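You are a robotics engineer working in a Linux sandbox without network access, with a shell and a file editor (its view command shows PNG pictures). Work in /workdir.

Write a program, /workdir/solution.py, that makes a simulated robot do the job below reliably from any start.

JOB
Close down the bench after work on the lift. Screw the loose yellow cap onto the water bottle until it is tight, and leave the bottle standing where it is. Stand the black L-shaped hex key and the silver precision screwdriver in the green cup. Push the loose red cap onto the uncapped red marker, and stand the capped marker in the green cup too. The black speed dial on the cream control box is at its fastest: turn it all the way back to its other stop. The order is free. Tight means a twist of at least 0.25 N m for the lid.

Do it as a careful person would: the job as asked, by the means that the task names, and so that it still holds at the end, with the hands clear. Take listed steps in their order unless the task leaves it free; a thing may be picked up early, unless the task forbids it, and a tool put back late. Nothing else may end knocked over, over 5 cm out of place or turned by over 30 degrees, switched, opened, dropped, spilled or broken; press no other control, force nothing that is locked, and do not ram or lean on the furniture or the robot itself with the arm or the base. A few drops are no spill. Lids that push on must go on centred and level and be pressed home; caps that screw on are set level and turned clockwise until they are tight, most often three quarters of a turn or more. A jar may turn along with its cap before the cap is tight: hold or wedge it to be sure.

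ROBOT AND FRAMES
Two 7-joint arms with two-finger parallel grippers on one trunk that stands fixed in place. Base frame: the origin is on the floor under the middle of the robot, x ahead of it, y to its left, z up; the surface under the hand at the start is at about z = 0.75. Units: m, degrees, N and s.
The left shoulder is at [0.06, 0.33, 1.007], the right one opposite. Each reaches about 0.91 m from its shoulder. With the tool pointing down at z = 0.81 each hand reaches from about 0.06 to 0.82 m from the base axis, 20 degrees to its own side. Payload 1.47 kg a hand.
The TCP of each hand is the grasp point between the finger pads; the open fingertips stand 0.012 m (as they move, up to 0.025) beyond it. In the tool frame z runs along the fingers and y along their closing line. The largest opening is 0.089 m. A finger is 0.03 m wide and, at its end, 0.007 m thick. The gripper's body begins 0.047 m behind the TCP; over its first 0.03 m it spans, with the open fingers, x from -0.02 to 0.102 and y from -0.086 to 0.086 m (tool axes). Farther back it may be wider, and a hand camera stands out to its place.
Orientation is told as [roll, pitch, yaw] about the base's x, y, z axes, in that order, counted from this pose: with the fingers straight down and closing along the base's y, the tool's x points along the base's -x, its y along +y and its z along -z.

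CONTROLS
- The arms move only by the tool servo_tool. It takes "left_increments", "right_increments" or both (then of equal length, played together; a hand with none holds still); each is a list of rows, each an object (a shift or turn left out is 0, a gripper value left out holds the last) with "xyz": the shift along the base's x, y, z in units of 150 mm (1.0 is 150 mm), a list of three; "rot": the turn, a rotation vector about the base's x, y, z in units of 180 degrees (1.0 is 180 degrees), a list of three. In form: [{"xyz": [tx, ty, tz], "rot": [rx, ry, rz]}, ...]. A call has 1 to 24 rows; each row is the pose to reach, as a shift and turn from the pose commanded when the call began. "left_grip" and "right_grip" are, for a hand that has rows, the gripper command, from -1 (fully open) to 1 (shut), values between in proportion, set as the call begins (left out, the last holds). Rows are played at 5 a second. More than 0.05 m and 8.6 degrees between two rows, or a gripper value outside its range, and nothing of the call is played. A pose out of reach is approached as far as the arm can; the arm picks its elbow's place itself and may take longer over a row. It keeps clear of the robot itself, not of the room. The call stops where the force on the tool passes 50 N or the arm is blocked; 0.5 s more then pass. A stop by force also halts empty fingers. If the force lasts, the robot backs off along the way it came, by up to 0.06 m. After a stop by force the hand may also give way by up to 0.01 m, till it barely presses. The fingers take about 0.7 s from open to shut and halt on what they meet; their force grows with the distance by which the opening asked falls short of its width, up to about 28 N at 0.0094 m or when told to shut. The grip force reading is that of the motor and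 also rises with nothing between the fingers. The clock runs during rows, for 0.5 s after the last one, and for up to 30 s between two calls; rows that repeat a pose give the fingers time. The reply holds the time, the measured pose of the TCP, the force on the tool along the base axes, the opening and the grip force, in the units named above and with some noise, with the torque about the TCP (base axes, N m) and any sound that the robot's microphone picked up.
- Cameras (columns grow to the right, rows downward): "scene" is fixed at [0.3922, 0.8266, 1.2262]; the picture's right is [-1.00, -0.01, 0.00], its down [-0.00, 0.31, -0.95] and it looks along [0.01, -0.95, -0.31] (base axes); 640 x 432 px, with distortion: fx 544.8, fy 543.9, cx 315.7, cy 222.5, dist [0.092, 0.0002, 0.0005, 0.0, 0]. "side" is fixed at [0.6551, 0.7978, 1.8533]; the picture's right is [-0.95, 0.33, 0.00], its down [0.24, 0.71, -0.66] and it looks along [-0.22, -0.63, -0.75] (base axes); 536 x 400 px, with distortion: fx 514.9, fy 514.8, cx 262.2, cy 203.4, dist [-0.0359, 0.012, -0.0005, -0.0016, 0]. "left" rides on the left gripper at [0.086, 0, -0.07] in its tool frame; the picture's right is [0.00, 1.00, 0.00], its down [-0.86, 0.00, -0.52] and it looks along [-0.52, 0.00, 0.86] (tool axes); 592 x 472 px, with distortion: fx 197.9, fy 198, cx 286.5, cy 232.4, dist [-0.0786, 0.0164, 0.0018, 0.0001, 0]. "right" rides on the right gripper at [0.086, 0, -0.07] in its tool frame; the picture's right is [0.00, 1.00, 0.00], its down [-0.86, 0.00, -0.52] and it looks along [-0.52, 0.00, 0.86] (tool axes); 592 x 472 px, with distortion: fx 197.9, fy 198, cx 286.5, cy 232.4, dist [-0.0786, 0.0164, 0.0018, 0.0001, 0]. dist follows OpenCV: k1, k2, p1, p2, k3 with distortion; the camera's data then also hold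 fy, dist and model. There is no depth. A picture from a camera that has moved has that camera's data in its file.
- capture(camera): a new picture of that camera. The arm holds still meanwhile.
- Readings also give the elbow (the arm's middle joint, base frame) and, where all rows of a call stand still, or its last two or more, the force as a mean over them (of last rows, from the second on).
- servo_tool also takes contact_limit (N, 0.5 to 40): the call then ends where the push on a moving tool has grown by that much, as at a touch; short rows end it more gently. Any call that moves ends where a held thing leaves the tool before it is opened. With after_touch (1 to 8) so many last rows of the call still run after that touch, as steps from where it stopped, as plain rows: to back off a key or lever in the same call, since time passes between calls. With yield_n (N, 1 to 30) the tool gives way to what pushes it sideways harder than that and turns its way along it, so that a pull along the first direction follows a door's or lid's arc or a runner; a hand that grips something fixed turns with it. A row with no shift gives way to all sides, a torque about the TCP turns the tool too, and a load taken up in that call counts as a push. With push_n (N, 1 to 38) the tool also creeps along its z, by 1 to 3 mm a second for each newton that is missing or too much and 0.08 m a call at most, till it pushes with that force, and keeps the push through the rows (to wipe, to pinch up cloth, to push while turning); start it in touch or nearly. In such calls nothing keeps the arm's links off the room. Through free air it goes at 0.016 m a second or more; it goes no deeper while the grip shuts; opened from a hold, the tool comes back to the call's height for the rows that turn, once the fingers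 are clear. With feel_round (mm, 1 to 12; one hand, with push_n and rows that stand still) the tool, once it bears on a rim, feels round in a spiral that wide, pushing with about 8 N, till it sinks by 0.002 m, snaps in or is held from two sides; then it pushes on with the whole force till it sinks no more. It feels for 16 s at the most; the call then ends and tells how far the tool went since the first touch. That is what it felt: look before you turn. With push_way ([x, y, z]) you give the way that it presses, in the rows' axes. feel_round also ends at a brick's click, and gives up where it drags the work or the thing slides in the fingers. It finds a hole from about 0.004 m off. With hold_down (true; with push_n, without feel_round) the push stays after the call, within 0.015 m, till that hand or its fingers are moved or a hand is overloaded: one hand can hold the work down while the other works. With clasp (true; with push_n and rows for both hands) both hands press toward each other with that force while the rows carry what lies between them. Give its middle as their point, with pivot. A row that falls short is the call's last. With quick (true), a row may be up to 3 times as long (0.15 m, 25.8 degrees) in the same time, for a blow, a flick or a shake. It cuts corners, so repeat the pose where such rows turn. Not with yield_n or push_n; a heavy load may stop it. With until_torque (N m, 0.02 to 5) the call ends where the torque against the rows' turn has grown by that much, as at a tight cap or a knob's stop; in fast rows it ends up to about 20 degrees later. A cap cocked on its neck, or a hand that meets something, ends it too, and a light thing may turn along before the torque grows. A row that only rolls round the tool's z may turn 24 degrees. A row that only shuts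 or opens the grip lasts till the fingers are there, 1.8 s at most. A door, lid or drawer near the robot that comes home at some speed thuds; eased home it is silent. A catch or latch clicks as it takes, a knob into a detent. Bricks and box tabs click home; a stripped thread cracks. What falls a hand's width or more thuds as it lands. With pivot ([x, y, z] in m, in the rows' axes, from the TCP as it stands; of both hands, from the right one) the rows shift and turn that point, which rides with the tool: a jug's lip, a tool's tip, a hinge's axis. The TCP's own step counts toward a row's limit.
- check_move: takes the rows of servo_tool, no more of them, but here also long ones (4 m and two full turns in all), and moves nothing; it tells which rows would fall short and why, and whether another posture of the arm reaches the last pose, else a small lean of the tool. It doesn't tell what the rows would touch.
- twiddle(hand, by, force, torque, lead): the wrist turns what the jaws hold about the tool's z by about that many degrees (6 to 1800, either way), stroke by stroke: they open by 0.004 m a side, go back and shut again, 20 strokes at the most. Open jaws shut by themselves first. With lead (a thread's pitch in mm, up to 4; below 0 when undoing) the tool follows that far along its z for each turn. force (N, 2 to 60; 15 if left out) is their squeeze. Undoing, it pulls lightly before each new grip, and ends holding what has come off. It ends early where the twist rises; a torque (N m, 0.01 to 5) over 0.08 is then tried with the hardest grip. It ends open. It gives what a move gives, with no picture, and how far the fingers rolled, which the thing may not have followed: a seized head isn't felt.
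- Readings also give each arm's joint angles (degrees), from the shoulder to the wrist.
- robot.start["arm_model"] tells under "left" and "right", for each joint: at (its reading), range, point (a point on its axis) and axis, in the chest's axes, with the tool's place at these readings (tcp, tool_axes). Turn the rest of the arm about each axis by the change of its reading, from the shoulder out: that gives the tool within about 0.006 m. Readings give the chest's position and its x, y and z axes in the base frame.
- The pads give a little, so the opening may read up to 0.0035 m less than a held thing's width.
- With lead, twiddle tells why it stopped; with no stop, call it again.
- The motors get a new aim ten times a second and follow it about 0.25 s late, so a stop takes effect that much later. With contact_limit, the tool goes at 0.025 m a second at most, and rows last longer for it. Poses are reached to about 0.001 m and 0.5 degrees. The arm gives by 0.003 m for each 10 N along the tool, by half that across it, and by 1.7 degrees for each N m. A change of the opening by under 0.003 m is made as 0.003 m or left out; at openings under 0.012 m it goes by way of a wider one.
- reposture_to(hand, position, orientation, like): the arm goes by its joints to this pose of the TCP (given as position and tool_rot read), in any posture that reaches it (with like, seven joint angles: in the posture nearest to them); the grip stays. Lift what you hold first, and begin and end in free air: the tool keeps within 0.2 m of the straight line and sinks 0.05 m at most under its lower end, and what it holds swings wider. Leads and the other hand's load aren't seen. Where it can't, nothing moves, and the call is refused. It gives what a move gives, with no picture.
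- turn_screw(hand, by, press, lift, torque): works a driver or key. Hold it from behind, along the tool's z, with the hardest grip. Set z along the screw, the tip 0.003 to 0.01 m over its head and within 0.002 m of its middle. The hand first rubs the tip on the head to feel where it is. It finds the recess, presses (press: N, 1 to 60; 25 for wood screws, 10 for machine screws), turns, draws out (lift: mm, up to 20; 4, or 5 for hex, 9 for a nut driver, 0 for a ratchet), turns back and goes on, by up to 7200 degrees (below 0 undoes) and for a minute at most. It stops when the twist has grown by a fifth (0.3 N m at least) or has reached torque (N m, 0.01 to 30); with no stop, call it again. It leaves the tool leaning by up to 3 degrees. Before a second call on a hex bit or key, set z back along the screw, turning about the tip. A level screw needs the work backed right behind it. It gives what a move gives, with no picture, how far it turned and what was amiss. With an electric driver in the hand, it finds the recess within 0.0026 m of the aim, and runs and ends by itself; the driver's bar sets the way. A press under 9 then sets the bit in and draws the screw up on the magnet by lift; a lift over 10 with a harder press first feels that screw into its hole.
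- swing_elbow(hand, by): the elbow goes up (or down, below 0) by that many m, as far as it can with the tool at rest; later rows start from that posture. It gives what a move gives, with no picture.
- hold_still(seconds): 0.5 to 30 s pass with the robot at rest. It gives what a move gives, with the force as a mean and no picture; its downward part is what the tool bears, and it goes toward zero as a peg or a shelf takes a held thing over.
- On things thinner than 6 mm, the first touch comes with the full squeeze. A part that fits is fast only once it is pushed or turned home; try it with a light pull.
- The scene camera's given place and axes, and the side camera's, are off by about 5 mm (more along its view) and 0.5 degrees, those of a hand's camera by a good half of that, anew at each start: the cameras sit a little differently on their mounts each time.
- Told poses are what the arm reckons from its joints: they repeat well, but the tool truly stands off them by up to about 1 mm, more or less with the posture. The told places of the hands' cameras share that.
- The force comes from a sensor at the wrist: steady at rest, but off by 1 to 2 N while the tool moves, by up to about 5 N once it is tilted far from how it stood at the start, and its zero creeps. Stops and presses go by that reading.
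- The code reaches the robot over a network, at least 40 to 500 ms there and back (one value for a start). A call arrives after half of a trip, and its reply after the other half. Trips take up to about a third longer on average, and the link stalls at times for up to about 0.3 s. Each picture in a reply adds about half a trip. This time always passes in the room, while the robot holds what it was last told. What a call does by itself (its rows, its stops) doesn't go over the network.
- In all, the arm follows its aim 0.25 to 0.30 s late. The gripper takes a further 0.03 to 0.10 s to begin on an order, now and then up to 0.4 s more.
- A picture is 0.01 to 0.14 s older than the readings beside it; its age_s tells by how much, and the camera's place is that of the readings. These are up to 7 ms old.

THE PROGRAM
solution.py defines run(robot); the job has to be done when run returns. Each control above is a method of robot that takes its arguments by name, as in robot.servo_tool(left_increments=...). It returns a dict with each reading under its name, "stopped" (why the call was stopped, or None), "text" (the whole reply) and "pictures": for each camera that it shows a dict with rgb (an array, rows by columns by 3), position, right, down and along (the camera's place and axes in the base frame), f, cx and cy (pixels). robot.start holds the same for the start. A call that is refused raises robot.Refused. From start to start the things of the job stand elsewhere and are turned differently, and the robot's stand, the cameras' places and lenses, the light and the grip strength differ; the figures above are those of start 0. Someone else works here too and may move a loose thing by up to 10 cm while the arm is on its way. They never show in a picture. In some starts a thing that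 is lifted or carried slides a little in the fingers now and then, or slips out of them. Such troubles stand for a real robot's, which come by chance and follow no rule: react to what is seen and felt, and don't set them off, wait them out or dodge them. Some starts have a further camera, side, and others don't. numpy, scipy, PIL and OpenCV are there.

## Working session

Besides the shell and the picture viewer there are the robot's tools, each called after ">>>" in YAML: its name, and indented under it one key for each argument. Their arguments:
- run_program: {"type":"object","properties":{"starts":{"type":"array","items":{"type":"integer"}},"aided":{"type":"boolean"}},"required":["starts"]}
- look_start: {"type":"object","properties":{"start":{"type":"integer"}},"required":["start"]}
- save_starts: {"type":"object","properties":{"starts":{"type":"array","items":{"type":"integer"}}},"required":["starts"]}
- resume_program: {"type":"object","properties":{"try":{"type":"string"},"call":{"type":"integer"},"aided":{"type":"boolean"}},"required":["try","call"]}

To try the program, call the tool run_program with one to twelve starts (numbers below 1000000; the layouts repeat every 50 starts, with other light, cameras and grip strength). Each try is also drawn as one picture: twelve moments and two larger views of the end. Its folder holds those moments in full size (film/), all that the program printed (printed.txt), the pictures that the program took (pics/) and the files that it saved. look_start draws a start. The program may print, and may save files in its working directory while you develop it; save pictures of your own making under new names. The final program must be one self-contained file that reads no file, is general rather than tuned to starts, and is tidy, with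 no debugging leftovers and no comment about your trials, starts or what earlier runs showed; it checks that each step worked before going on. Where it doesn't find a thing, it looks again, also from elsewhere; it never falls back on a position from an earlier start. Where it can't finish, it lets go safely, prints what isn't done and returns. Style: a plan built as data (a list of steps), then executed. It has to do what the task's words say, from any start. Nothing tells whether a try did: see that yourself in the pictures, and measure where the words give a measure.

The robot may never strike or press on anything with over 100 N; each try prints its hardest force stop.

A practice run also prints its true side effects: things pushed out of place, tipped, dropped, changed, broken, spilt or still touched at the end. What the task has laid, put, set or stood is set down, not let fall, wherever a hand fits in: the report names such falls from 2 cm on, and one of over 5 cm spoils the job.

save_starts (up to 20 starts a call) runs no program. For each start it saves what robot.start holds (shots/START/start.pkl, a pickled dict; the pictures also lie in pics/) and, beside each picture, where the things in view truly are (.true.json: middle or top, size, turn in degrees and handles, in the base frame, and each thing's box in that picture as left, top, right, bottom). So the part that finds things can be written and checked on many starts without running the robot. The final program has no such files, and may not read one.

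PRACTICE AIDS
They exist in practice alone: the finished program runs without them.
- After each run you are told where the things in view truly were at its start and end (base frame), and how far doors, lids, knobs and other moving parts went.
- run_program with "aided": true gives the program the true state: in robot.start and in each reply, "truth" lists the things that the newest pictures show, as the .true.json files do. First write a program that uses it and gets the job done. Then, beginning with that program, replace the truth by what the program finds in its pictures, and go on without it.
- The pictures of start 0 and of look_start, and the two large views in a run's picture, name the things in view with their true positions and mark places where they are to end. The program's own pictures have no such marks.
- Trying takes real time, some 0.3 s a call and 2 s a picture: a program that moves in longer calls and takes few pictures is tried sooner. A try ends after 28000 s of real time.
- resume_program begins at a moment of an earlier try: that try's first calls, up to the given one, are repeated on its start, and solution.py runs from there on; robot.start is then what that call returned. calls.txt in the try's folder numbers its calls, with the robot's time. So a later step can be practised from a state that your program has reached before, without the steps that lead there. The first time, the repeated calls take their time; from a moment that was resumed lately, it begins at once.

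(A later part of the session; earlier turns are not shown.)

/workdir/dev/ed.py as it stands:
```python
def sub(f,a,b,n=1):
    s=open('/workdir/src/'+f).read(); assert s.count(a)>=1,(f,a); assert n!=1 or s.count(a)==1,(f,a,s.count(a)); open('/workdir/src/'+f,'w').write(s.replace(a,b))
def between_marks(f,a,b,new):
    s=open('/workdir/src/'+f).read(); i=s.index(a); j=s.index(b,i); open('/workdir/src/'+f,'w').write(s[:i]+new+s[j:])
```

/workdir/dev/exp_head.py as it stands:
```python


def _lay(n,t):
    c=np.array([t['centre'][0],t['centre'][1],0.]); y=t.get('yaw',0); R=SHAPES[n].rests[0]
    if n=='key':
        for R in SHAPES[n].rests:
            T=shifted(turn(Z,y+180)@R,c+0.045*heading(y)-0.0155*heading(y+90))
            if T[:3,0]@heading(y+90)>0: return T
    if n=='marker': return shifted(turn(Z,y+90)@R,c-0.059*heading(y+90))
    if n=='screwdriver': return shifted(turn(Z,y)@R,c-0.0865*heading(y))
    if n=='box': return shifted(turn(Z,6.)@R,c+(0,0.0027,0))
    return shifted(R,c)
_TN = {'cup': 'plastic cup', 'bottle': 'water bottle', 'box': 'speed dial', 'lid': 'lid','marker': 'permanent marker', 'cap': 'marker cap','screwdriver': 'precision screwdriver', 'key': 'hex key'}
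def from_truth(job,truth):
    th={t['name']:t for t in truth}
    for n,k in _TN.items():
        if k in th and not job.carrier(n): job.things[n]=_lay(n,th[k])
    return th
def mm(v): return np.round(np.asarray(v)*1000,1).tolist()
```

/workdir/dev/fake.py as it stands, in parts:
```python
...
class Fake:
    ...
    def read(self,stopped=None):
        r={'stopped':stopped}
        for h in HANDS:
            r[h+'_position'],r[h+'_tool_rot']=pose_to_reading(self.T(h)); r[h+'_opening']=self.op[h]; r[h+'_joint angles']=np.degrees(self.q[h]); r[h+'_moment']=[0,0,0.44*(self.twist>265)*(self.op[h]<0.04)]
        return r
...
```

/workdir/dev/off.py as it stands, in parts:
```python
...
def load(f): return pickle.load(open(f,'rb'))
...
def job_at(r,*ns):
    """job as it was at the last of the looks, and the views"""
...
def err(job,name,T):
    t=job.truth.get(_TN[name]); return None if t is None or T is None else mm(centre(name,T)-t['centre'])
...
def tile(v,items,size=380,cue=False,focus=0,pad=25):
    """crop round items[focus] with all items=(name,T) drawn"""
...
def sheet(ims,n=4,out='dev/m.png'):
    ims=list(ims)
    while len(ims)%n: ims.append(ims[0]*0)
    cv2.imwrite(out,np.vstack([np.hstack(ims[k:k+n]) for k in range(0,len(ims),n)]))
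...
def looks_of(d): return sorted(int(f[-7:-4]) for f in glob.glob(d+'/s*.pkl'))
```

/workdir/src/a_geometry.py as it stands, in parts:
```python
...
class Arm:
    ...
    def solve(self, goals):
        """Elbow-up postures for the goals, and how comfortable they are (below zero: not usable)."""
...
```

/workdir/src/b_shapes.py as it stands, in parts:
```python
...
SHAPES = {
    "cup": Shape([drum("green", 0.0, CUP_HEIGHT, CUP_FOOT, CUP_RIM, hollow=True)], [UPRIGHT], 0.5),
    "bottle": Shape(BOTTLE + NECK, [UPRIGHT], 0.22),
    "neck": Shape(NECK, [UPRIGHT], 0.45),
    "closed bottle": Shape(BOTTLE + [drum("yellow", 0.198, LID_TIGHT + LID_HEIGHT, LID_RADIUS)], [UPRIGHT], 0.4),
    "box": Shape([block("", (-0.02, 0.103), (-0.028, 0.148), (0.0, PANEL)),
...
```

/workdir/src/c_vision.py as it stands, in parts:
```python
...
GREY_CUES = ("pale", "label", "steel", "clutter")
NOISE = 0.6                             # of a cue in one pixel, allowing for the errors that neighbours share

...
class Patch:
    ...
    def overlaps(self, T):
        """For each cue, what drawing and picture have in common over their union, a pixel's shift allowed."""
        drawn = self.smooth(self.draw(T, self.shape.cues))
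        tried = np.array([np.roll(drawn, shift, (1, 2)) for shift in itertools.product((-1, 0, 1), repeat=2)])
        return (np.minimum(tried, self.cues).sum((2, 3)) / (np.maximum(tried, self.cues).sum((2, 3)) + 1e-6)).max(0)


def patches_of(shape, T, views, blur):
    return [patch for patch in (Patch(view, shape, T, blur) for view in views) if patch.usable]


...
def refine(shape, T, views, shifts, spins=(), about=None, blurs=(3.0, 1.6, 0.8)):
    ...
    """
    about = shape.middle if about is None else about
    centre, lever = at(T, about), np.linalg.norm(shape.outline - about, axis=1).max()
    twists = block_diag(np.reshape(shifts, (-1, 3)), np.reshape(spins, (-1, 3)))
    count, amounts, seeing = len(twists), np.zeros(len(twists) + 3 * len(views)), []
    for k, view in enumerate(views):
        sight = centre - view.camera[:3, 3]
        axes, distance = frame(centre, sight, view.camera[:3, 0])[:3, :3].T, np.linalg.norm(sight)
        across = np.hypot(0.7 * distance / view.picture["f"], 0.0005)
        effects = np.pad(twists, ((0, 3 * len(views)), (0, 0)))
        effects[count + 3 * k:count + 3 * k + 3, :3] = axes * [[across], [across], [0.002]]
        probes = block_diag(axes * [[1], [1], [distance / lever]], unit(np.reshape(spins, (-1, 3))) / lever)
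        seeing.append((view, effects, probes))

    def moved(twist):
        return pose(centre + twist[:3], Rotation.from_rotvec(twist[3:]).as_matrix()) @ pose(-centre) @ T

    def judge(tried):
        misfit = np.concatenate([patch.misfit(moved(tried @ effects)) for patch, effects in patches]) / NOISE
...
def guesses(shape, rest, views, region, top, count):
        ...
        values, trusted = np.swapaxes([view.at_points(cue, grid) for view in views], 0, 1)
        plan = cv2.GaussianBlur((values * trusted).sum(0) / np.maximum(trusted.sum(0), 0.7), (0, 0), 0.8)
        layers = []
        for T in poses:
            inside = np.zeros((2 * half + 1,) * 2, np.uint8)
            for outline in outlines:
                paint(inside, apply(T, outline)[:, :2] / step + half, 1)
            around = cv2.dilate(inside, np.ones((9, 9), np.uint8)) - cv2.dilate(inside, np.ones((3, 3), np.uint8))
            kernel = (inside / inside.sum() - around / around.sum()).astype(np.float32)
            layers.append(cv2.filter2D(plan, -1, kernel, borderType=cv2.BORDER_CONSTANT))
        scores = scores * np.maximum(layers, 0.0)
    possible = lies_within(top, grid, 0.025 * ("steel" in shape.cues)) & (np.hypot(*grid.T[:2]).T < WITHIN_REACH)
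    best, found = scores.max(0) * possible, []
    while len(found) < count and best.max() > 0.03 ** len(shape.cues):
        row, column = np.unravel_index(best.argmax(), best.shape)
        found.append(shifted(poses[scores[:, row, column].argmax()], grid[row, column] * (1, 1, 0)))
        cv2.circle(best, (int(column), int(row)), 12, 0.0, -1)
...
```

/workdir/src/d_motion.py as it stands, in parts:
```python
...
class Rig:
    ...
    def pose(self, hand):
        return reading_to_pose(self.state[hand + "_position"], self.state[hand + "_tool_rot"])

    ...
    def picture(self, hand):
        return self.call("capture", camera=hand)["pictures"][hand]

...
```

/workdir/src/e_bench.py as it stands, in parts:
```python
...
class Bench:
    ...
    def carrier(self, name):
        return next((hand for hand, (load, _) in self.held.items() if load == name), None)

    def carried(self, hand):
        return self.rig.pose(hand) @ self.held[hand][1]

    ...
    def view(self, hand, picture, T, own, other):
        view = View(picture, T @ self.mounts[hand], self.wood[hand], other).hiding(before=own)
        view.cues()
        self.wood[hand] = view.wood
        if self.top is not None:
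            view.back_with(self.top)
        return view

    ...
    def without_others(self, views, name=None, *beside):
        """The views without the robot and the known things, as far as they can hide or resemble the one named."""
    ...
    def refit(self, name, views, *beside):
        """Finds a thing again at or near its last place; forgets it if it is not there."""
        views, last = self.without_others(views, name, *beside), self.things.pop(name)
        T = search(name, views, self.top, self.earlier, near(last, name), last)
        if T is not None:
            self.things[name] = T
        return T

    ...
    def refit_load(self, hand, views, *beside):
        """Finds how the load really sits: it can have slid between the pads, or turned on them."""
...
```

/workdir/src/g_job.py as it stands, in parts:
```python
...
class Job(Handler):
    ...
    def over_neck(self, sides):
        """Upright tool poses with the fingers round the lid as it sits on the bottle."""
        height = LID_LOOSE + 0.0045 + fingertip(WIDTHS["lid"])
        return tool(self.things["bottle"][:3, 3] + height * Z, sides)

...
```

```bash
cd /workdir; sed -n '/^class Arm/,$p' src/a_geometry.py; cat > dev/t1.py <<'E'
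exec(open('dev/off.py').read())
r='022_start8'
for n in looks_of('runs/'+r):
    if 48<n<125:
        s=load(f'runs/{r}/s%03d.pkl'%n)['state']; print(n,s['right_joint angles'],s['right_tool_rot'],s['left_joint angles'])
job,v=job_at(r,71)
hand='right'
arm, starts = job.rig.arms[hand], job.over_neck(np.arange(-180.0, 180.0, 15.0))
postures, comfort = arm.solve(starts)
print(arm.roll); print(np.c_[np.degrees(postures).round(),comfort.round(2)])
E
python dev/t1.py
```

```text
class Arm:
    """Kinematics of one arm; joint vectors are in radians and come in stacks."""

    def __init__(self, start, hand):
        model = start["arm_model"][hand]
        chest = np.array(start["chest position"])
        self.zero = np.radians(model["at"])
        self.low, self.high = np.radians(model["range"]).T
        self.points = np.array(model["point"]) + chest
        self.axes = unit(model["axis"])
        self.cross = np.array([np.cross(np.eye(3), axis) for axis in self.axes])
        self.tcp = frame(np.array(model["tcp"]) + chest, model["tool_axes"][2], model["tool_axes"][0])
        self.shoulder = self.points[0]
        self.roll = np.sign(self.axes[6] @ self.tcp[:3, 2])         # which way the last joint turns the tool

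    def forward(self, q):
        """The tool poses, and a point on and the direction of each joint's axis."""
        R, t = np.broadcast_to(np.eye(3), (len(q), 3, 3)), np.zeros((len(q), 3))
        points, axes = [], []
        for j, K in enumerate(self.cross):
            points.append(R @ self.points[j] + t)
            axes.append(R @ self.axes[j])
            angle = (q[:, j] - self.zero[j])[:, None, None]
            R = R @ (np.eye(3) + np.sin(angle) * K + (1 - np.cos(angle)) * (K @ K))
            t = points[-1] - R @ self.points[j]
        return pose(t, R) @ self.tcp, np.stack(points, 1), np.stack(axes, 1)

    def approach(self, q, goals, rounds):
        """Least-norm steps toward the goals, as the servo takes them; also gives what is left."""
        for k in range(rounds + 1):
            T, points, axes = self.forward(q)
            shift, spin = difference(T, goals)
            error = np.hstack([shift, 0.3 * spin])
            if k < rounds:
                J = np.concatenate([np.cross(axes, T[:, None, :3, 3] - points), 0.3 * axes], 2)
                gram = np.swapaxes(J, 1, 2) @ J + 2e-4 * np.eye(6)
                step = (J @ np.linalg.solve(gram, error[..., None]))[..., 0]
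                q = q + step * np.minimum(1.0, 0.35 / np.maximum(np.abs(step).max(1, keepdims=True), 1e-9))
        return q, np.linalg.norm(error, axis=1)

    def solve(self, goals):
        """Elbow-up postures for the goals, and how comfortable they are (below zero: not usable)."""
        wrist = goals[:, :3, 3] - 0.25 * goals[:, :3, 2] - self.shoulder
        q = np.tile(np.radians([0.0, 0, 0, 110, 0, 70, 0]), (len(goals), 1))
        q[:, 0] = np.arctan2(wrist[:, 1], wrist[:, 0]) * self.axes[0, 2]
        for _ in range(3):
            T, _, axes = self.forward(q)
            x, want = T[:, :3, 0], goals[:, :3, 0]
            q[:, 6] += np.arctan2(np.sum(np.cross(x, want) * axes[:, 6], 1), np.sum(x * want, 1))
            q, error = self.approach(q, goals, 6)
        q[:, 6] = (q[:, 6] + np.pi) % (2 * np.pi) - np.pi
        return q, np.where(error < 0.001, self.comfort(q), -1.0)

    def comfort(self, q):
        """The least angle left to a joint's end, or to an elbow or wrist that is straight or folded up."""
        low = np.maximum(self.low + np.radians(5), np.radians([-180, -180, -180, 32, -180, 8, -180]))
        high = np.minimum(self.high - np.radians(5), np.radians([180, 180, 180, 160, 180, 140, 180]))
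        return np.minimum(q - low, high - q).min(-1)

    def follow(self, q, path):
        """The postures that the servo passes along a path from q, or None if it would not get through."""
        postures, q = [], q[None]
        for goal in path:
            q, error = self.approach(q, goal[None], 2)
            if error[0] > 0.001:
                q, error = self.approach(q, goal[None], 6)
            if error[0] > 0.002 or np.minimum(q - self.low, self.high - q).min() < np.radians(3):
                return None
            postures.append(q[0])
        return np.array(postures)

    def link_spheres(self, q):
        """Spheres round the forearm and the upper arm."""
        _, points, _ = self.forward(q)
        shoulder, elbow, wrist = points[:, 1], points[:, 3], points[:, 5]
        centres = [wrist + (elbow - wrist) * part for part in np.linspace(0, 1, 7)]
        centres += [elbow + (shoulder - elbow) * part for part in (0.25, 0.5, 0.75)]
        radii = np.array([0.055, 0.06, 0.065, 0.07, 0.07, 0.07, 0.07, 0.07, 0.07, 0.07])
        return np.concatenate([np.stack(centres, 1), np.broadcast_to(radii[:, None], (len(q), len(radii), 1))], -1)
49 [-7.2, -5.1, -20.2, 143.6, -3.0, 41.6, -71.9] [-0.3, -0.4, -133.1] [94.1, 16.9, 1.5, 126.5, -97.7, 81.9, 143.7]
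51 [-7.2, -5.1, -20.2, 143.6, -3.1, 41.6, -71.9] [-0.3, -0.4, -133.0] [93.8, 31.6, 2.3, 123.5, -99.8, 84.1, 155.3]
58 [-26.9, -51.2, 36.9, 140.5, 27.9, 85.0, 105.6] [-0.1, 0.1, 70.1] [89.2, 34.8, -3.3, 118.5, -107.0, 77.4, 154.9]
59 [-26.9, -51.2, 36.9, 140.5, 27.9, 85.0, 105.6] [-0.1, 0.1, 70.1] [89.2, 34.8, -3.3, 118.5, -107.0, 77.4, 154.9]
61 [-27.0, -50.2, 38.9, 142.4, 28.4, 82.9, 105.7] [0.8, 1.0, 70.1] [89.2, 34.8, -3.3, 118.5, -106.9, 77.4, 154.9]
62 [-27.0, -50.2, 38.9, 142.4, 28.4, 82.9, 105.7] [0.8, 1.0, 70.1] [89.2, 34.8, -3.3, 118.5, -106.9, 77.4, 154.9]
66 [-26.5, -50.1, 38.8, 144.3, 29.2, 80.9, 105.0] [0.7, 0.2, 70.3] [89.2, 34.7, -3.2, 118.6, -107.0, 77.2, 155.1]
67 [-26.5, -50.1, 38.8, 144.3, 29.2, 80.9, 105.0] [0.7, 0.2, 70.3] [89.2, 34.7, -3.2, 118.6, -107.0, 77.2, 155.1]
70 [-26.8, -50.0, 36.9, 140.6, 27.5, 84.5, 105.3] [0.7, 0.2, 70.3] [89.2, 34.7, -3.2, 118.6, -107.0, 77.2, 155.2]
71 [-26.8, -50.0, 36.9, 140.6, 27.5, 84.5, 105.3] [0.7, 0.2, 70.3] [89.2, 34.7, -3.2, 118.6, -107.0, 77.2, 155.2]
78 [-42.1, -62.4, 43.5, 140.1, 37.8, 92.7, 159.1] [-0.1, -0.5, 5.0] [89.2, 34.7, -3.2, 118.6, -107.0, 77.2, 155.2]
79 [-42.1, -62.4, 43.5, 140.1, 37.8, 92.7, 159.1] [-0.1, -0.5, 5.0] [89.2, 34.7, -3.2, 118.6, -107.0, 77.2, 155.2]
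86 [-42.0, -61.8, 43.6, 140.0, 37.6, 92.7, 159.3] [0.2, -0.1, 5.0] [89.2, 34.7, -3.2, 118.6, -107.0, 77.2, 155.2]
87 [-42.0, -61.8, 43.6, 140.0, 37.6, 92.7, 159.3] [0.2, -0.1, 5.0] [89.2, 34.7, -3.2, 118.6, -107.0, 77.2, 155.2]
94 [-42.7, -61.7, 44.1, 139.5, 37.6, 93.1, 159.1] [-0.2, 0.2, 5.0] [89.2, 34.7, -3.2, 118.6, -107.0, 77.2, 155.2]
95 [-42.7, -61.7, 44.1, 139.5, 37.6, 93.1, 159.1] [-0.2, 0.2, 5.0] [89.2, 34.7, -3.2, 118.6, -107.0, 77.2, 155.2]
102 [-42.2, -61.8, 43.5, 139.8, 37.6, 92.9, 159.2] [0.2, -0.1, 5.0] [89.2, 34.7, -3.2, 118.6, -107.0, 77.2, 155.2]
103 [-42.2, -61.8, 43.5, 139.8, 37.6, 92.9, 159.2] [0.2, -0.1, 5.0] [89.2, 34.7, -3.2, 118.6, -107.0, 77.2, 155.2]
110 [-42.1, -61.6, 43.7, 139.6, 37.3, 92.8, 159.4] [-0.2, 0.0, 5.1] [89.2, 34.7, -3.2, 118.6, -107.0, 77.2, 155.2]
111 [-42.1, -61.6, 43.7, 139.6, 37.3, 92.8, 159.4] [-0.2, 0.0, 5.1] [89.2, 34.7, -3.2, 118.6, -107.0, 77.2, 155.2]
118 [-42.5, -62.2, 43.7, 139.9, 37.9, 92.9, 159.3] [0.1, -0.3, 4.7] [89.2, 34.7, -3.2, 118.6, -107.0, 77.2, 155.2]
119 [-42.5, -62.2, 43.7, 139.9, 37.9, 92.9, 159.3] [0.1, -0.3, 4.7] [89.2, 34.7, -3.2, 118.6, -107.0, 77.2, 155.2]
1.0
[[ 2.50e+01 -3.80e+01 -0.00e+00  1.47e+02 -0.00e+00  7.10e+01 -1.55e+02
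   2.30e-01]
 [ 2.50e+01 -3.80e+01 -0.00e+00  1.47e+02 -0.00e+00  7.10e+01 -1.70e+02
   0.00e+00]
 [ 2.50e+01 -3.80e+01 -0.00e+00  1.47e+02 -0.00e+00  7.10e+01  1.75e+02
  -9.00e-02]
 [ 2.50e+01 -3.80e+01 -0.00e+00  1.47e+02 -0.00e+00  7.10e+01  1.60e+02
   1.70e-01]
 [ 2.50e+01 -3.80e+01 -0.00e+00  1.47e+02 -0.00e+00  7.10e+01  1.45e+02
   2.30e-01]
 [ 2.50e+01 -3.80e+01 -0.00e+00  1.47e+02 -0.00e+00  7.10e+01  1.30e+02
   2.30e-01]
 [ 2.50e+01 -3.80e+01  0.00e+00  1.47e+02 -0.00e+00  7.10e+01  1.15e+02
   2.30e-01]
 [ 2.50e+01 -3.80e+01  0.00e+00  1.47e+02 -0.00e+00  7.10e+01  1.00e+02
   2.30e-01]
 [ 2.50e+01 -3.80e+01  0.00e+00  1.47e+02 -0.00e+00  7.10e+01  8.50e+01
   2.30e-01]
 [ 2.50e+01 -3.80e+01  0.00e+00  1.47e+02  0.00e+00  7.10e+01  7.00e+01
   2.30e-01]
 [ 2.50e+01 -3.80e+01  0.00e+00  1.47e+02  0.00e+00  7.10e+01  5.50e+01
   2.30e-01]
 [ 2.50e+01 -3.80e+01  0.00e+00  1.47e+02  0.00e+00  7.10e+01  4.00e+01
   2.30e-01]
 [ 2.50e+01 -3.80e+01  0.00e+00  1.47e+02  0.00e+00  7.10e+01  2.50e+01
   2.30e-01]
 [ 2.50e+01 -3.80e+01  0.00e+00  1.47e+02  0.00e+00  7.10e+01  1.00e+01
   2.30e-01]
 [ 2.50e+01 -3.80e+01  0.00e+00  1.47e+02  0.00e+00  7.10e+01 -5.00e+00
   2.30e-01]
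 [ 2.50e+01 -3.80e+01  0.00e+00  1.47e+02  0.00e+00  7.10e+01 -2.00e+01
   2.30e-01]
 [ 2.50e+01 -3.80e+01  0.00e+00  1.47e+02 -0.00e+00  7.10e+01 -3.50e+01
   2.30e-01]
 [ 2.50e+01 -3.80e+01  0.00e+00  1.47e+02 -0.00e+00  7.10e+01 -5.00e+01
   2.30e-01]
 [ 2.50e+01 -3.80e+01  0.00e+00  1.47e+02 -0.00e+00  7.10e+01 -6.50e+01
   2.30e-01]
 [ 2.50e+01 -3.80e+01 -0.00e+00  1.47e+02 -0.00e+00  7.10e+01 -8.00e+01
   2.30e-01]
 [ 2.50e+01 -3.80e+01 -0.00e+00  1.47e+02 -0.00e+00  7.10e+01 -9.50e+01
   2.30e-01]
 [ 2.50e+01 -3.80e+01 -0.00e+00  1.47e+02 -0.00e+00  7.10e+01 -1.10e+02
   2.30e-01]
 [ 2.50e+01 -3.80e+01 -0.00e+00  1.47e+02 -0.00e+00  7.10e+01 -1.25e+02
   2.30e-01]
 [ 2.50e+01 -3.80e+01 -0.00e+00  1.47e+02 -0.00e+00  7.10e+01 -1.40e+02
   2.30e-01]]
```

```bash
cd /workdir; grep -l swing_elbow runs/*/calls.txt dev/*.py runs/*/solution.py; grep -h -B3 -A8 swing_elbow runs/00*/solution.py dev/e*.py | head -60; grep -h -i "swing\|elbow" runs/00[3-9]*/printed.txt runs/01[0-3]*/printed.txt | cut -c1-250 | head
```

```text
runs/004_start0/calls.txt
runs/004_start0/solution.py
    for yaw,t in((180,45),(180,80),(135,80),(90,80),(60,80),(90,45),(45,45),(0,45),(90,0),(270,45),(270,80),(180,-45),(90,-45),(180,0)):
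        if yaw==270 and t==45: go('left',[0.42,0.2,1.1],tilted(180,0))
        go('left',[0.45,0.15,1.08],tilted(yaw,t),'y%d t%d'%(yaw,t))
    r=b.call('swing_elbow',hand='left',by=0.03); b.brief('left','swing'); b.sync('left')
    go('left',[0.5,0.15,1.08],tilted(180,0)); go('left',[0.45,0.25,1.08],tilted(180,0))
    d=np.array(T['speed dial']['centre'])
    for yaw,t,off in((180,20,[-0.09,0,0.06]),(150,40,[-0.06,0.035,0.05]),(180,70,[-0.07,0,0.03])):
        go('left',d+off+[0,0,0.1],tilted(yaw,t)); go('left',d+off,tilted(yaw,t)); b.cap('left','dial%d'%t); go('left',d+off+[0,0,0.1],tilted(yaw,t))
    go('left',[0.45,0.35,1.0],tilted(180,0))
    go('left',[0.45,0.35,0.80],tilted(180,0))
    for g in(-1,0,0.6,1):
        b.move('left',grip=g); b.cap('left','f%s'%g)
left_elbow: [0.02, 0.4102, 1.2909]
right_elbow: [-0.047, -0.4639, 1.2501]
chest axes: [[1.0, 0.0, 0.0], [0.0, 1.0, 0.0], [0.0, 0.0, 1.0]] [] ['stopped', 'text', 't', 'left_position', 'left_tool_rot', 'left_ft_force', 'left_moment', 'left_opening', 'left_grip_force', 'left_joint angles', 'left_elbow', 'right_position', 'rig
right_elbow: [-0.0639, -0.3781, 1.2729]
right_elbow: [-0.0639, -0.3781, 1.2729]
right_elbow: [-0.0639, -0.3781, 1.2729]
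right_elbow: [-0.0639, -0.3781, 1.2729]
right_elbow: [-0.0639, -0.3781, 1.2729]
right_elbow: [-0.0639, -0.3781, 1.2729]
swing left t 52.4 p [0.4353, 0.1721, 1.0843] rot [-34.7, -6.1, 163.0] F [0.0, -0.1, 0.0] M [0.01, 0.0, -0.01] op 0.0887 0.1 q [-106.9, -43.3, 109.9, 68.2, -175.0, -94.8, 170.8] stop None
```

```bash
cd /workdir; dev/L 022_start6 . 100 | cut -c1-135
```

```text
  0  0 survey
 14  30 close_bottle
 14  30  take lid
 18  51  close_in right lid
 19  51  refit lid at [650,-200,756] err [0.5,0.4,0.5] tilt 0/0
 22  56  refit lid at [650,-199,756] err [0.2,0.6,0.5] tilt 0/0
 25  61  . r 1 rows {right_grip: 1.0} -> [650.7,-199.6,780.5] op 31.1 F [0.2,-0.2,0] M [0.02,0.04,0] 
 26  63  hold_bottle left
 32  80  neck at [568,-302,856] err [0.1,1.4,0.5] tilt 0/0
 34  85  neck at [568,-302,856] err [0.1,1.3,0.5] tilt 0/0
 37  93  . l 1 rows {left_grip: 1.0} -> [568.7,-294.5,872.6] op 60.7 F [0.8,0.5,-0.3] M [-0.06,-0.06,0.05] 
 37  93  seat_lid right
 41  98  neck at [567,-302,856] err [0.4,1.5,-0.5] tilt 0/0
 41  98  load lid match 0.92 at [567,-301,992] err [-1.6,1.1,-2.2] tilt 2/0 grip [-1.6,0.1,29.3] [0.04,-0,-1]
 44  101  load lid match 0.93 at [572,-304,979] err [3.7,-0.1,4.1] tilt 11/2 grip [4.4,0.3,23.1] [-0.14,0,-0.99]
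 45  104  . r 3 rows {cl: 3.0} -> [566.7,-302.1,991.9] op 31.1 F [0.2,0.2,0.1] M [-0.03,0.03,0.01] ST3 the force  []
 47  104  load lid match 0.87 at [568,-303,975] err [3.4,-0.6,3.8] tilt 6/6 grip [3.3,0.3,23.3] [0.02,-0,-1]
 49  107  . r 13 rows {cl: 3.0} -> [564,-301.1,990.2] op 31.1 F [0,-0.3,1.2] M [0.03,0.02,0.01] ST3 the force  []
 49  107  sits False [0.3,0.4,216.9] tilt 0.2
 50  116  . r 1 rows {push_n: 8,push_way: [-0,-0,-1],feel_round: 4.0} -> [567.8,-302.9,983.7] op 31.1 F [-0.4,-0.4,-0.1] M [0.07,0.02,0
 52  116  load lid match 0.87 at [573,-304,967] err [5.3,-0.4,3.5] tilt 8/0 grip [4.5,0.3,23.6] [0.15,0,-0.99]
 52  116  sits False [5,-1.7,210.1] tilt 8.2
 55  119  neck at [567,-303,856] err [0.5,0.8,-0.5] tilt 0/0
 55  119  load lid match 0.80 at [575,-304,995] err [6.8,-1.4,6.6] tilt 7/1 grip [6.1,0.2,20.5] [0.14,0,-0.99]
 56  122  . r 8 rows {cl: 3.0} -> [559.7,-301.9,989.3] op 31.1 F [0.3,-0.4,0.5] M [0.06,0,0.01] ST8 the force  []
 58  122  load lid match 0.83 at [569,-304,978] err [7.4,-1,9.1] tilt 3/6 grip [7.3,0.2,18.7] [0.17,0,-0.99]
 59  124  . r 3 rows {cl: 3.0} -> [559.2,-302.2,989.3] op 31.1 F [0.4,-0.5,0.3] M [0.05,0.01,0.02] ST3 the force  []
 61  124  load lid match 0.93 at [565,-304,973] err [3.3,-0.5,4.3] tilt 14/8 grip [4.4,0.1,23.3] [-0.1,0,-1]
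 62  126  . r 3 rows {cl: 3.0} -> [562.6,-302.3,990.3] op 31.1 F [0,-0.8,-0.1] M [0.1,0.03,0.01] ST3 the force  []
 63  128  . r 13 rows {cl: 3.0} -> [563.1,-302.2,990.3] op 31.1 F [0.1,-0.6,0.4] M [0.07,0.04,0.01] ST3 the force  []
 63  128  sits False [-0,-0.1,217] tilt 5.6
 64  136  . r 1 rows {push_n: 8,push_way: [-0,-0,-1],feel_round: 5.0} -> [567.3,-303.8,983.8] op 31.1 F [0.2,0,0.5] M [0.05,0.01,0.03] 
 66  136  load lid match 0.87 at [573,-305,968] err [6.2,-1.2,4.6] tilt 6/0 grip [5.5,0.1,22.7] [0.1,0,-1]
 66  136  sits False [5.1,-1.9,211.1] tilt 5.9
 69  139  neck at [567,-303,856] err [0.9,1.6,-0.5] tilt 0/0
 69  139  load lid match 0.80 at [575,-305,995] err [6.8,-1.4,7.4] tilt 5/1 grip [6.8,0.1,19.9] [0.09,0,-1]
 70  142  . r 8 rows {cl: 3.0} -> [560.6,-301.4,989.7] op 31.1 F [-0.1,0.1,0.4] M [0.01,0.01,0.01] ST8 the force  []
 72  142  load lid match 0.80 at [570,-303,979] err [8.3,-1.5,10.4] tilt 0/4 grip [8.7,0.1,17.4] [0.07,0,-1]
 73  144  . r 3 rows {cl: 3.0} -> [560.1,-301.8,989.7] op 31.1 F [0.3,-0.3,0.9] M [0.07,0.03,0.03] ST3 the force  []
 75  144  load lid match 0.77 at [572,-304,982] err [11,-2.2,13.3] tilt 1/4 grip [11.1,0,14.8] [0.07,0,-1]
 76  147  . r 4 rows {cl: 3.0} -> [560.3,-301.1,989.8] op 31.1 F [0.5,-0.3,0.7] M [-0.01,0.08,0.01] ST2 the force  []
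 77  148  . r 13 rows {cl: 3.0} -> [560.5,-301.2,989.8] op 31.1 F [0.1,-0.3,0.6] M [0.02,0.06,0.01] ST4 the force  []
 77  148  sits False [5.5,-0.3,225.8] tilt 0.2
 78  161  . r 1 rows {push_n: 8,push_way: [-0,-0,-1],feel_round: 7.0} -> [566.3,-304.5,984] op 31.1 F [0.1,0.1,-0.1] M [0.1,0.04,0.03] 
 80  161  load lid match 0.88 at [574,-306,967] err [6.9,-1.3,3.9] tilt 41/0 grip [2.3,0.1,22.2] [0.7,0,-0.72]
 80  161  sits False [2.8,-2,211.9] tilt 40.8
 81  165  TROUBLE the lid does not sink onto the neck
 81  165 recover
 83  168 close_bottle
 83  168  hold_bottle left
 88  177  neck at [566,-303,856] err [-0.1,1.9,0.5] tilt 0/0
 90  182  neck at [566,-303,856] err [-0.3,1.7,0.5] tilt 0/0
 93  190  . l 1 rows {left_grip: 1.0} -> [566.3,-296,874.3] op 60.7 F [0,-0.7,-0.3] M [-0.09,0.02,0.03] 
 93  190  seat_lid right
 97  195  neck at [565,-302,856] err [-0.6,3.1,-0.5] tilt 0/0
 97  195  load lid match 0.94 at [562,-301,992] err [2.2,0.2,5.3] tilt 2/41 grip [0.4,0,19.1] [0.67,0,-0.74]
 98  197  . r 6 rows {cl: 3.0} -> [553.3,-295.3,989.7] op 31.1 F [0.2,-0.5,0.5] M [0.11,0.01,0.08] ST4 the force  []
100  197  load lid match 0.94 at [564,-302,982] err [2.4,-0.8,5.4] tilt 2/40 grip [0.1,-0,19.1] [0.65,0,-0.76]
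101  199  . r 4 rows {cl: 3.0} -> [553.2,-295.4,988.9] op 31.1 F [-0.8,-1,-0.3] M [0.09,-0.06,0.11] ST3 the force  []
103  199  load lid match 0.94 at [564,-302,983] err [2.4,-0.9,5.7] tilt 3/39 grip [1.3,-0.1,18.3] [0.63,0,-0.78]
105  204  . r 13 rows {cl: 3.0} -> [554.6,-295,975.5] op 31.1 F [-0.4,-1.2,1] M [0.05,-0.01,0.07] ST7 the force  []
105  204  sits False [-0,0.6,212] tilt 0.5
106  221  . r 1 rows {push_n: 8,push_way: [-0,-0,-1],feel_round: 4.0} -> [554.1,-294.2,972.8] op 31.1 F [-6.8,2,8.5] M [0,-0.08,0.04] 
108  221  load lid match 0.93 at [562,-299,968] err [3.2,0.1,3.8] tilt 0/37 grip [-0,-0.2,14.9] [0.63,-0,-0.77]
108  221  sits False [-3.1,2.9,211.3] tilt 0.4
111  224  neck at [566,-300,856] err [0.3,4.8,0.5] tilt 0/0
111  224  load lid match 0.92 at [563,-303,989] err [3.5,-0.7,5] tilt 2/37 grip [0.3,-0.2,14.2] [0.65,-0,-0.76]
114  227  load lid match 0.92 at [566,-301,973] err [3,-0.7,6.1] tilt 2/38 grip [1,-0.1,13.8] [0.63,-0,-0.78]
116  231  . r 13 rows {cl: 3.0} -> [558.2,-295.1,976.1] op 31.1 F [-0.6,-2,-0.7] M [0.06,-0.02,0.05] ST4 the force  []
116  231  sits False [0,0.3,216] tilt 0.3
117  248  . r 1 rows {push_n: 8,push_way: [-0,-0,-1],feel_round: 5.0} -> [560.8,-290,973.1] op 31.1 F [-2,-5.7,9] M [-0.07,-0.04,-0.02]
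119  248  load lid match 0.91 at [569,-295,970] err [3,0.1,7.2] tilt 3/38 grip [1.7,-0.2,13.6] [0.59,-0,-0.81]
119  248  sits False [3,5.2,213.7] tilt 3.4
122  252  neck at [568,-299,856] err [0.7,5.1,-0.5] tilt 0/1
122  252  load lid match 0.91 at [569,-292,990] err [3.9,0,7.3] tilt 0/37 grip [2.2,-0.3,12.4] [0.63,-0,-0.78]
123  254  . r 6 rows {cl: 3.0} -> [559.9,-288,991.4] op 31.1 F [-0.5,-1.1,0.2] M [0.08,0.06,0.05] ST2 the force  []
125  254  load lid match 0.89 at [568,-293,992] err [3.5,-0.8,10.1] tilt 3/37 grip [4.3,-0.3,10.9] [0.58,-0,-0.81]
126  256  . r 7 rows {cl: 3.0} -> [560.4,-287.9,991.7] op 31.1 F [-0.5,-0.6,0] M [0.06,0.04,0.04] ST3 the force  []
128  256  load lid match 0.86 at [569,-293,995] err [3.4,-0.8,12.7] tilt 1/36 grip [5.9,-0.4,9.2] [0.61,-0,-0.79]
129  258  . r 7 rows {cl: 3.0} -> [560.6,-287.7,991.9] op 31.1 F [-0.1,-0.9,-0.1] M [0.09,0.01,0.06] ST2 the force  []
130  259  . r 13 rows {cl: 3.0} -> [560,-287.1,991.6] op 31.1 F [-0.1,-0.7,0] M [0.05,0.05,0.03] ST4 the force  []
130  259  sits False [1.3,6.8,238] tilt 0.5
131  268  . r 1 rows {push_n: 8,push_way: [-0,-0,-1],feel_round: 7.0} -> [555.7,-291.2,974.2] op 31.1 F [-0.6,-1.5,1.3] M [0.04,0.03,0.
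133  268  load lid match 0.82 at [565,-296,980] err [4.9,-0.4,15.4] tilt 3/38 grip [8,-0.3,7.1] [0.62,-0,-0.78]
133  268  sits False [-2.9,2.2,223.9] tilt 2.7
134  271  TROUBLE the lid does not sink onto the neck
134  271 recover
136  274 close_bottle
136  274  hold_bottle left
141  285  neck at [567,-303,856] err [-0.2,2.6,0.5] tilt 0/0
143  290  neck at [566,-304,856] err [-0.6,2.1,0.5] tilt 0/0
146  298  . l 1 rows {left_grip: 1.0} -> [568,-296.7,871] op 60.7 F [0.1,0.5,-0.2] M [-0.08,0.01,0.01] 
146  298  seat_lid right
146  298  NO ROUTE right 0
146  298  TROUBLE found no way to bring the lid to the bottle
146  298 recover
148  301 close_bottle
148  301  hold_bottle left
151  306  neck at [567,-305,856] err [-0,1.4,0.5] tilt 0/0
153  311  neck at [567,-305,856] err [-0.3,1.2,0.5] tilt 0/0
```

```bash
cd /workdir; cat > dev/t1.py <<'E'
exec(open('dev/off.py').read())
r='022_start6'; ims=[]
for a,b in ((40,41),(43,44),(54,55),(96,97)):
    job,v=job_at(r,a,b); t=job.truth['lid']; T=pose(np.array(t['centre'])-0.0065*Z)
    vs=job.without_others(v,'lid','bottle')
    print(job.things['bottle'][:3,3],[(p.shares.round(2),p.overlaps(T).round(2)) for p in patches_of(SHAPES['lid'],T,vs,0.9)])
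    ims+=[tile(w,[('lid',T),('neck',job.things['bottle'])],330,c,pad=40) for w in vs for c in (0,1)]
sheet(ims,4)
E
python dev/t1.py
```

```text
[ 0.56806763 -0.30171637  0.75      ] [(array([0.55]), array([0.91], dtype=float32))]
[ 0.5673836  -0.30248452  0.75      ] [(array([0.54]), array([0.93], dtype=float32))]
[ 0.5673836  -0.30248452  0.75      ] [(array([0.55]), array([0.91], dtype=float32)), (array([0.17]), array([0.86], dtype=float32))]
[ 0.56574857 -0.30325101  0.75      ] [(array([0.49]), array([0.91], dtype=float32))]
```

View /workdir/dev/m.png

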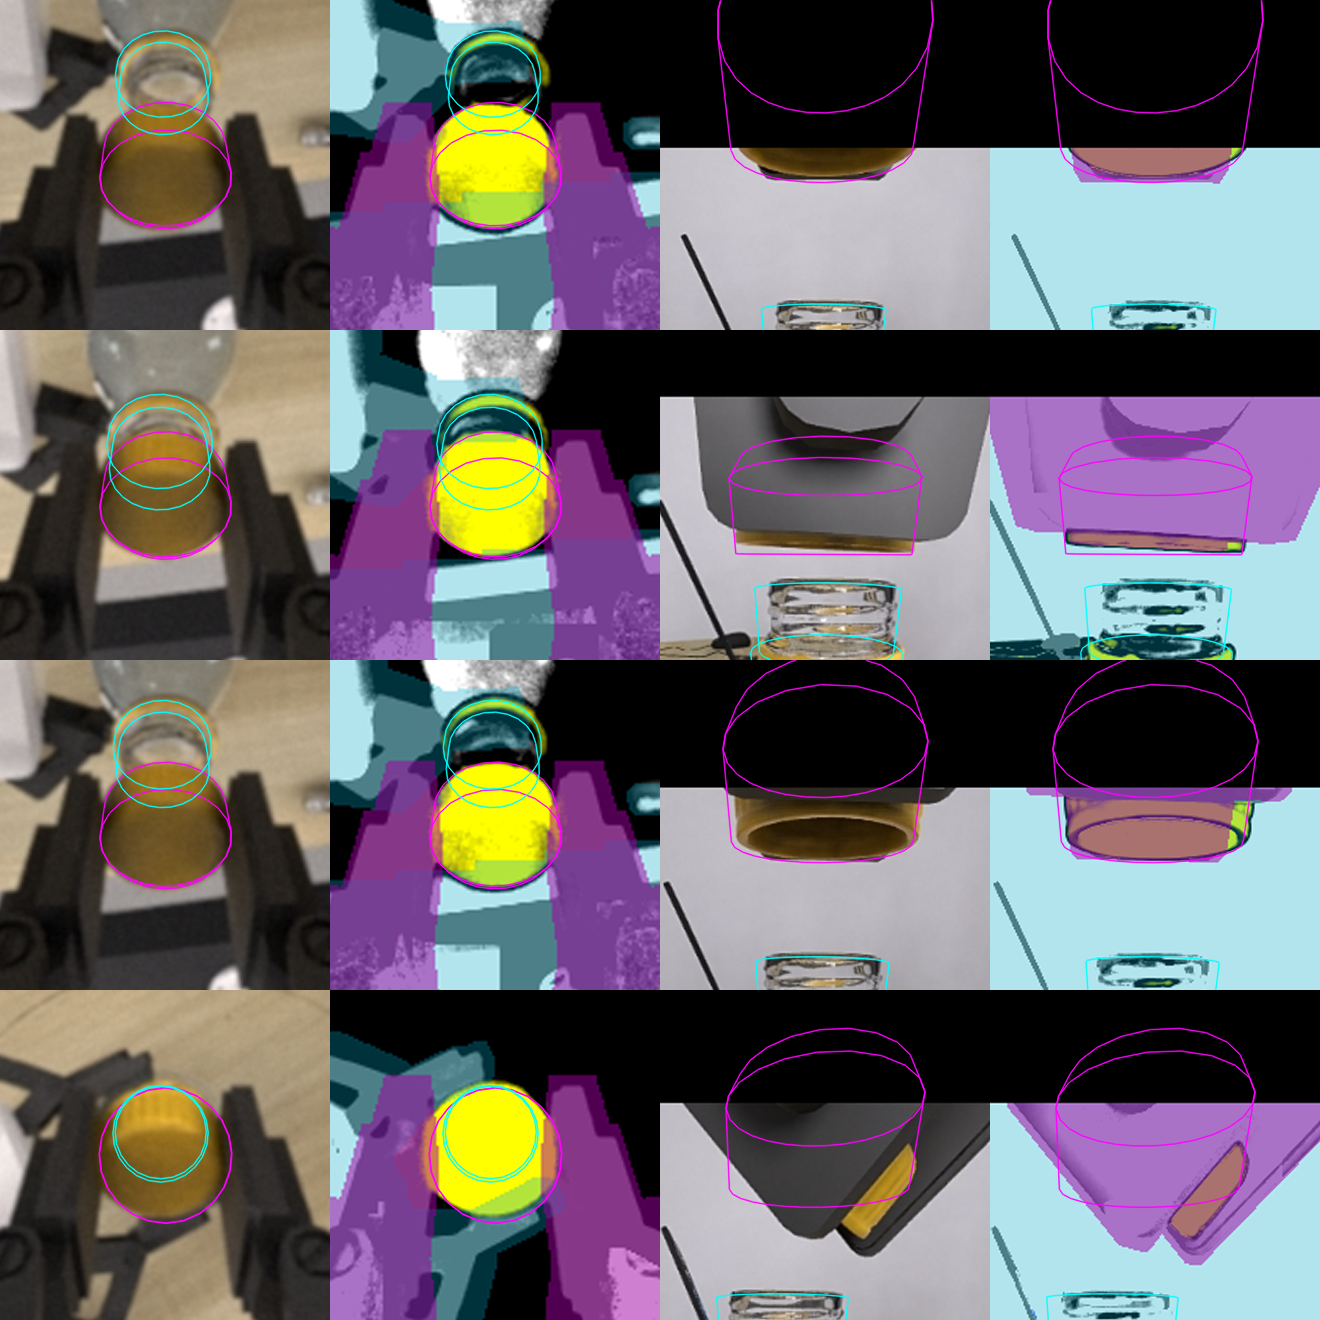

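```bash
cd /workdir; python - <<'E'
exec(open('dev/ed.py').read())
f='c_vision.py'
sub(f,'''            kernel = (inside / inside.sum() - around / around.sum()).astype(np.float32)''','''            kernel = (inside / inside.sum() - (1.8 if cue == "steel" else 1.0) * around / around.sum()).astype(np.float32)''')
sub(f,'''        across = np.hypot(0.7 * distance / view.picture["f"], 0.0005)
''','''        pixel = distance / view.picture["f"]
        across, along = np.hypot(0.7 * pixel, 0.0005), np.hypot(KDEPTH * pixel * distance / lever, 0.002)
''')
sub(f,'''axes * [[across], [across], [0.002]]''','''axes * [[across], [across], [along]]''')
sub(f,'''NOISE = 0.6 ''','''KDEPTH = 3.0
NOISE = 0.6 ''')
E
cat > dev/loads.py <<'E'
"""One-step re-run of the stored refit_load / refit calls."""
exec(open('dev/off.py').read())
import re,collections
runs=[d[5:] for d in sorted(glob.glob('runs/*')) if d[5:8]>='020' and glob.glob(d+'/s900.pkl')]
res=collections.defaultdict(list); KS=eval(sys.argv[1])
for r in runs:
    L=set(looks_of('runs/'+r)); cnt=collections.Counter()
    for line in open(f'runs/{r}/log.txt'):
        m=re.match(r'\s*(\d+)\s+\d+\s+(load|refit) (lid|key|screwdriver|capped marker|marker|cap|cup|box) ',line)
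        if not m or 'None' in line: continue
        n,kind,name=int(m[1]),m[2],m[3]; cnt[kind,name]+=1
        if cnt[kind,name]>(3 if kind=='load' else 1) or n not in L: continue
        job,v=job_at(r,*([n-1,n] if n-1 in L else [n])); row=[]
        h=job.carrier(name)
        if kind=='load' and not h or kind=='refit' and name not in job.things: continue
        held,things=dict(job.held),dict(job.things)
        for KDEPTH in KS:
            job.held,job.things=dict(held),dict(things)
            if kind=='load':
                job.refit_load(h,v,*{'lid':['bottle'],'marker':['cap'],'cap':['marker']}.get(name,['cup'])); T=job.carried(h)
            else: T=job.refit(name,v)
            e=err(job,name,T); row.append(np.nan if e is None else np.linalg.norm(e))
        res[kind,name].append(row)
for k,a in sorted(res.items()):
    a=np.array(a); print(k,len(a),'mean',np.nanmean(a,0).round(2),'max',np.nanmax(a,0).round(1),'nan',np.isnan(a).sum(0))
E
time python dev/loads.py "(0,1.5,3,6)"
```

```text
('load', 'cap') 22 mean [1.45 1.48 1.69 1.89] max [3.6 3.3 3.6 4.1] nan [0 0 0 0]
('load', 'capped marker') 15 mean [2.09 2.06 2.   1.94] max [5.3 5.  4.3 3.6] nan [0 0 0 0]
('load', 'key') 10 mean [1.58 1.63 1.55 2.07] max [3.4 4.8 4.5 6.6] nan [0 0 0 0]
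('load', 'lid') 27 mean [1.78 1.43 1.43 1.5 ] max [6.7 5.1 5.  5.4] nan [0 0 0 0]
('load', 'marker') 22 mean [2.08 1.81 1.8  1.83] max [3.7 2.9 3.1 3.3] nan [0 0 0 0]
('load', 'screwdriver') 11 mean [3.6  3.62 3.78 3.86] max [7.7 8.4 7.3 8.7] nan [0 0 0 0]
('refit', 'box') 10 mean [2.3  2.32 2.33 2.32] max [3.  2.9 2.6 3. ] nan [0 0 0 0]
('refit', 'cap') 10 mean [0.57 0.57 0.62 0.61] max [0.9 0.9 0.9 1. ] nan [0 0 0 0]
('refit', 'cup') 10 mean [1.26 1.17 1.13 1.17] max [2.  2.  2.  2.1] nan [0 0 0 0]
('refit', 'key') 10 mean [1.36 1.24 1.23 1.25] max [2.1 1.8 1.7 1.7] nan [0 0 0 0]
('refit', 'lid') 10 mean [1.15 1.13 1.12 1.12] max [1.9 1.9 1.9 1.9] nan [0 0 0 0]
('refit', 'marker') 10 mean [1.32 1.37 1.38 1.38] max [1.8 1.9 1.9 1.9] nan [0 0 0 0]
('refit', 'screwdriver') 10 mean [1.65 1.61 1.64 1.57] max [3.1 3.1 3.4 3.5] nan [0 0 0 0]
real	2m14.817s
user	2m10.768s
sys	0m0.588s
```

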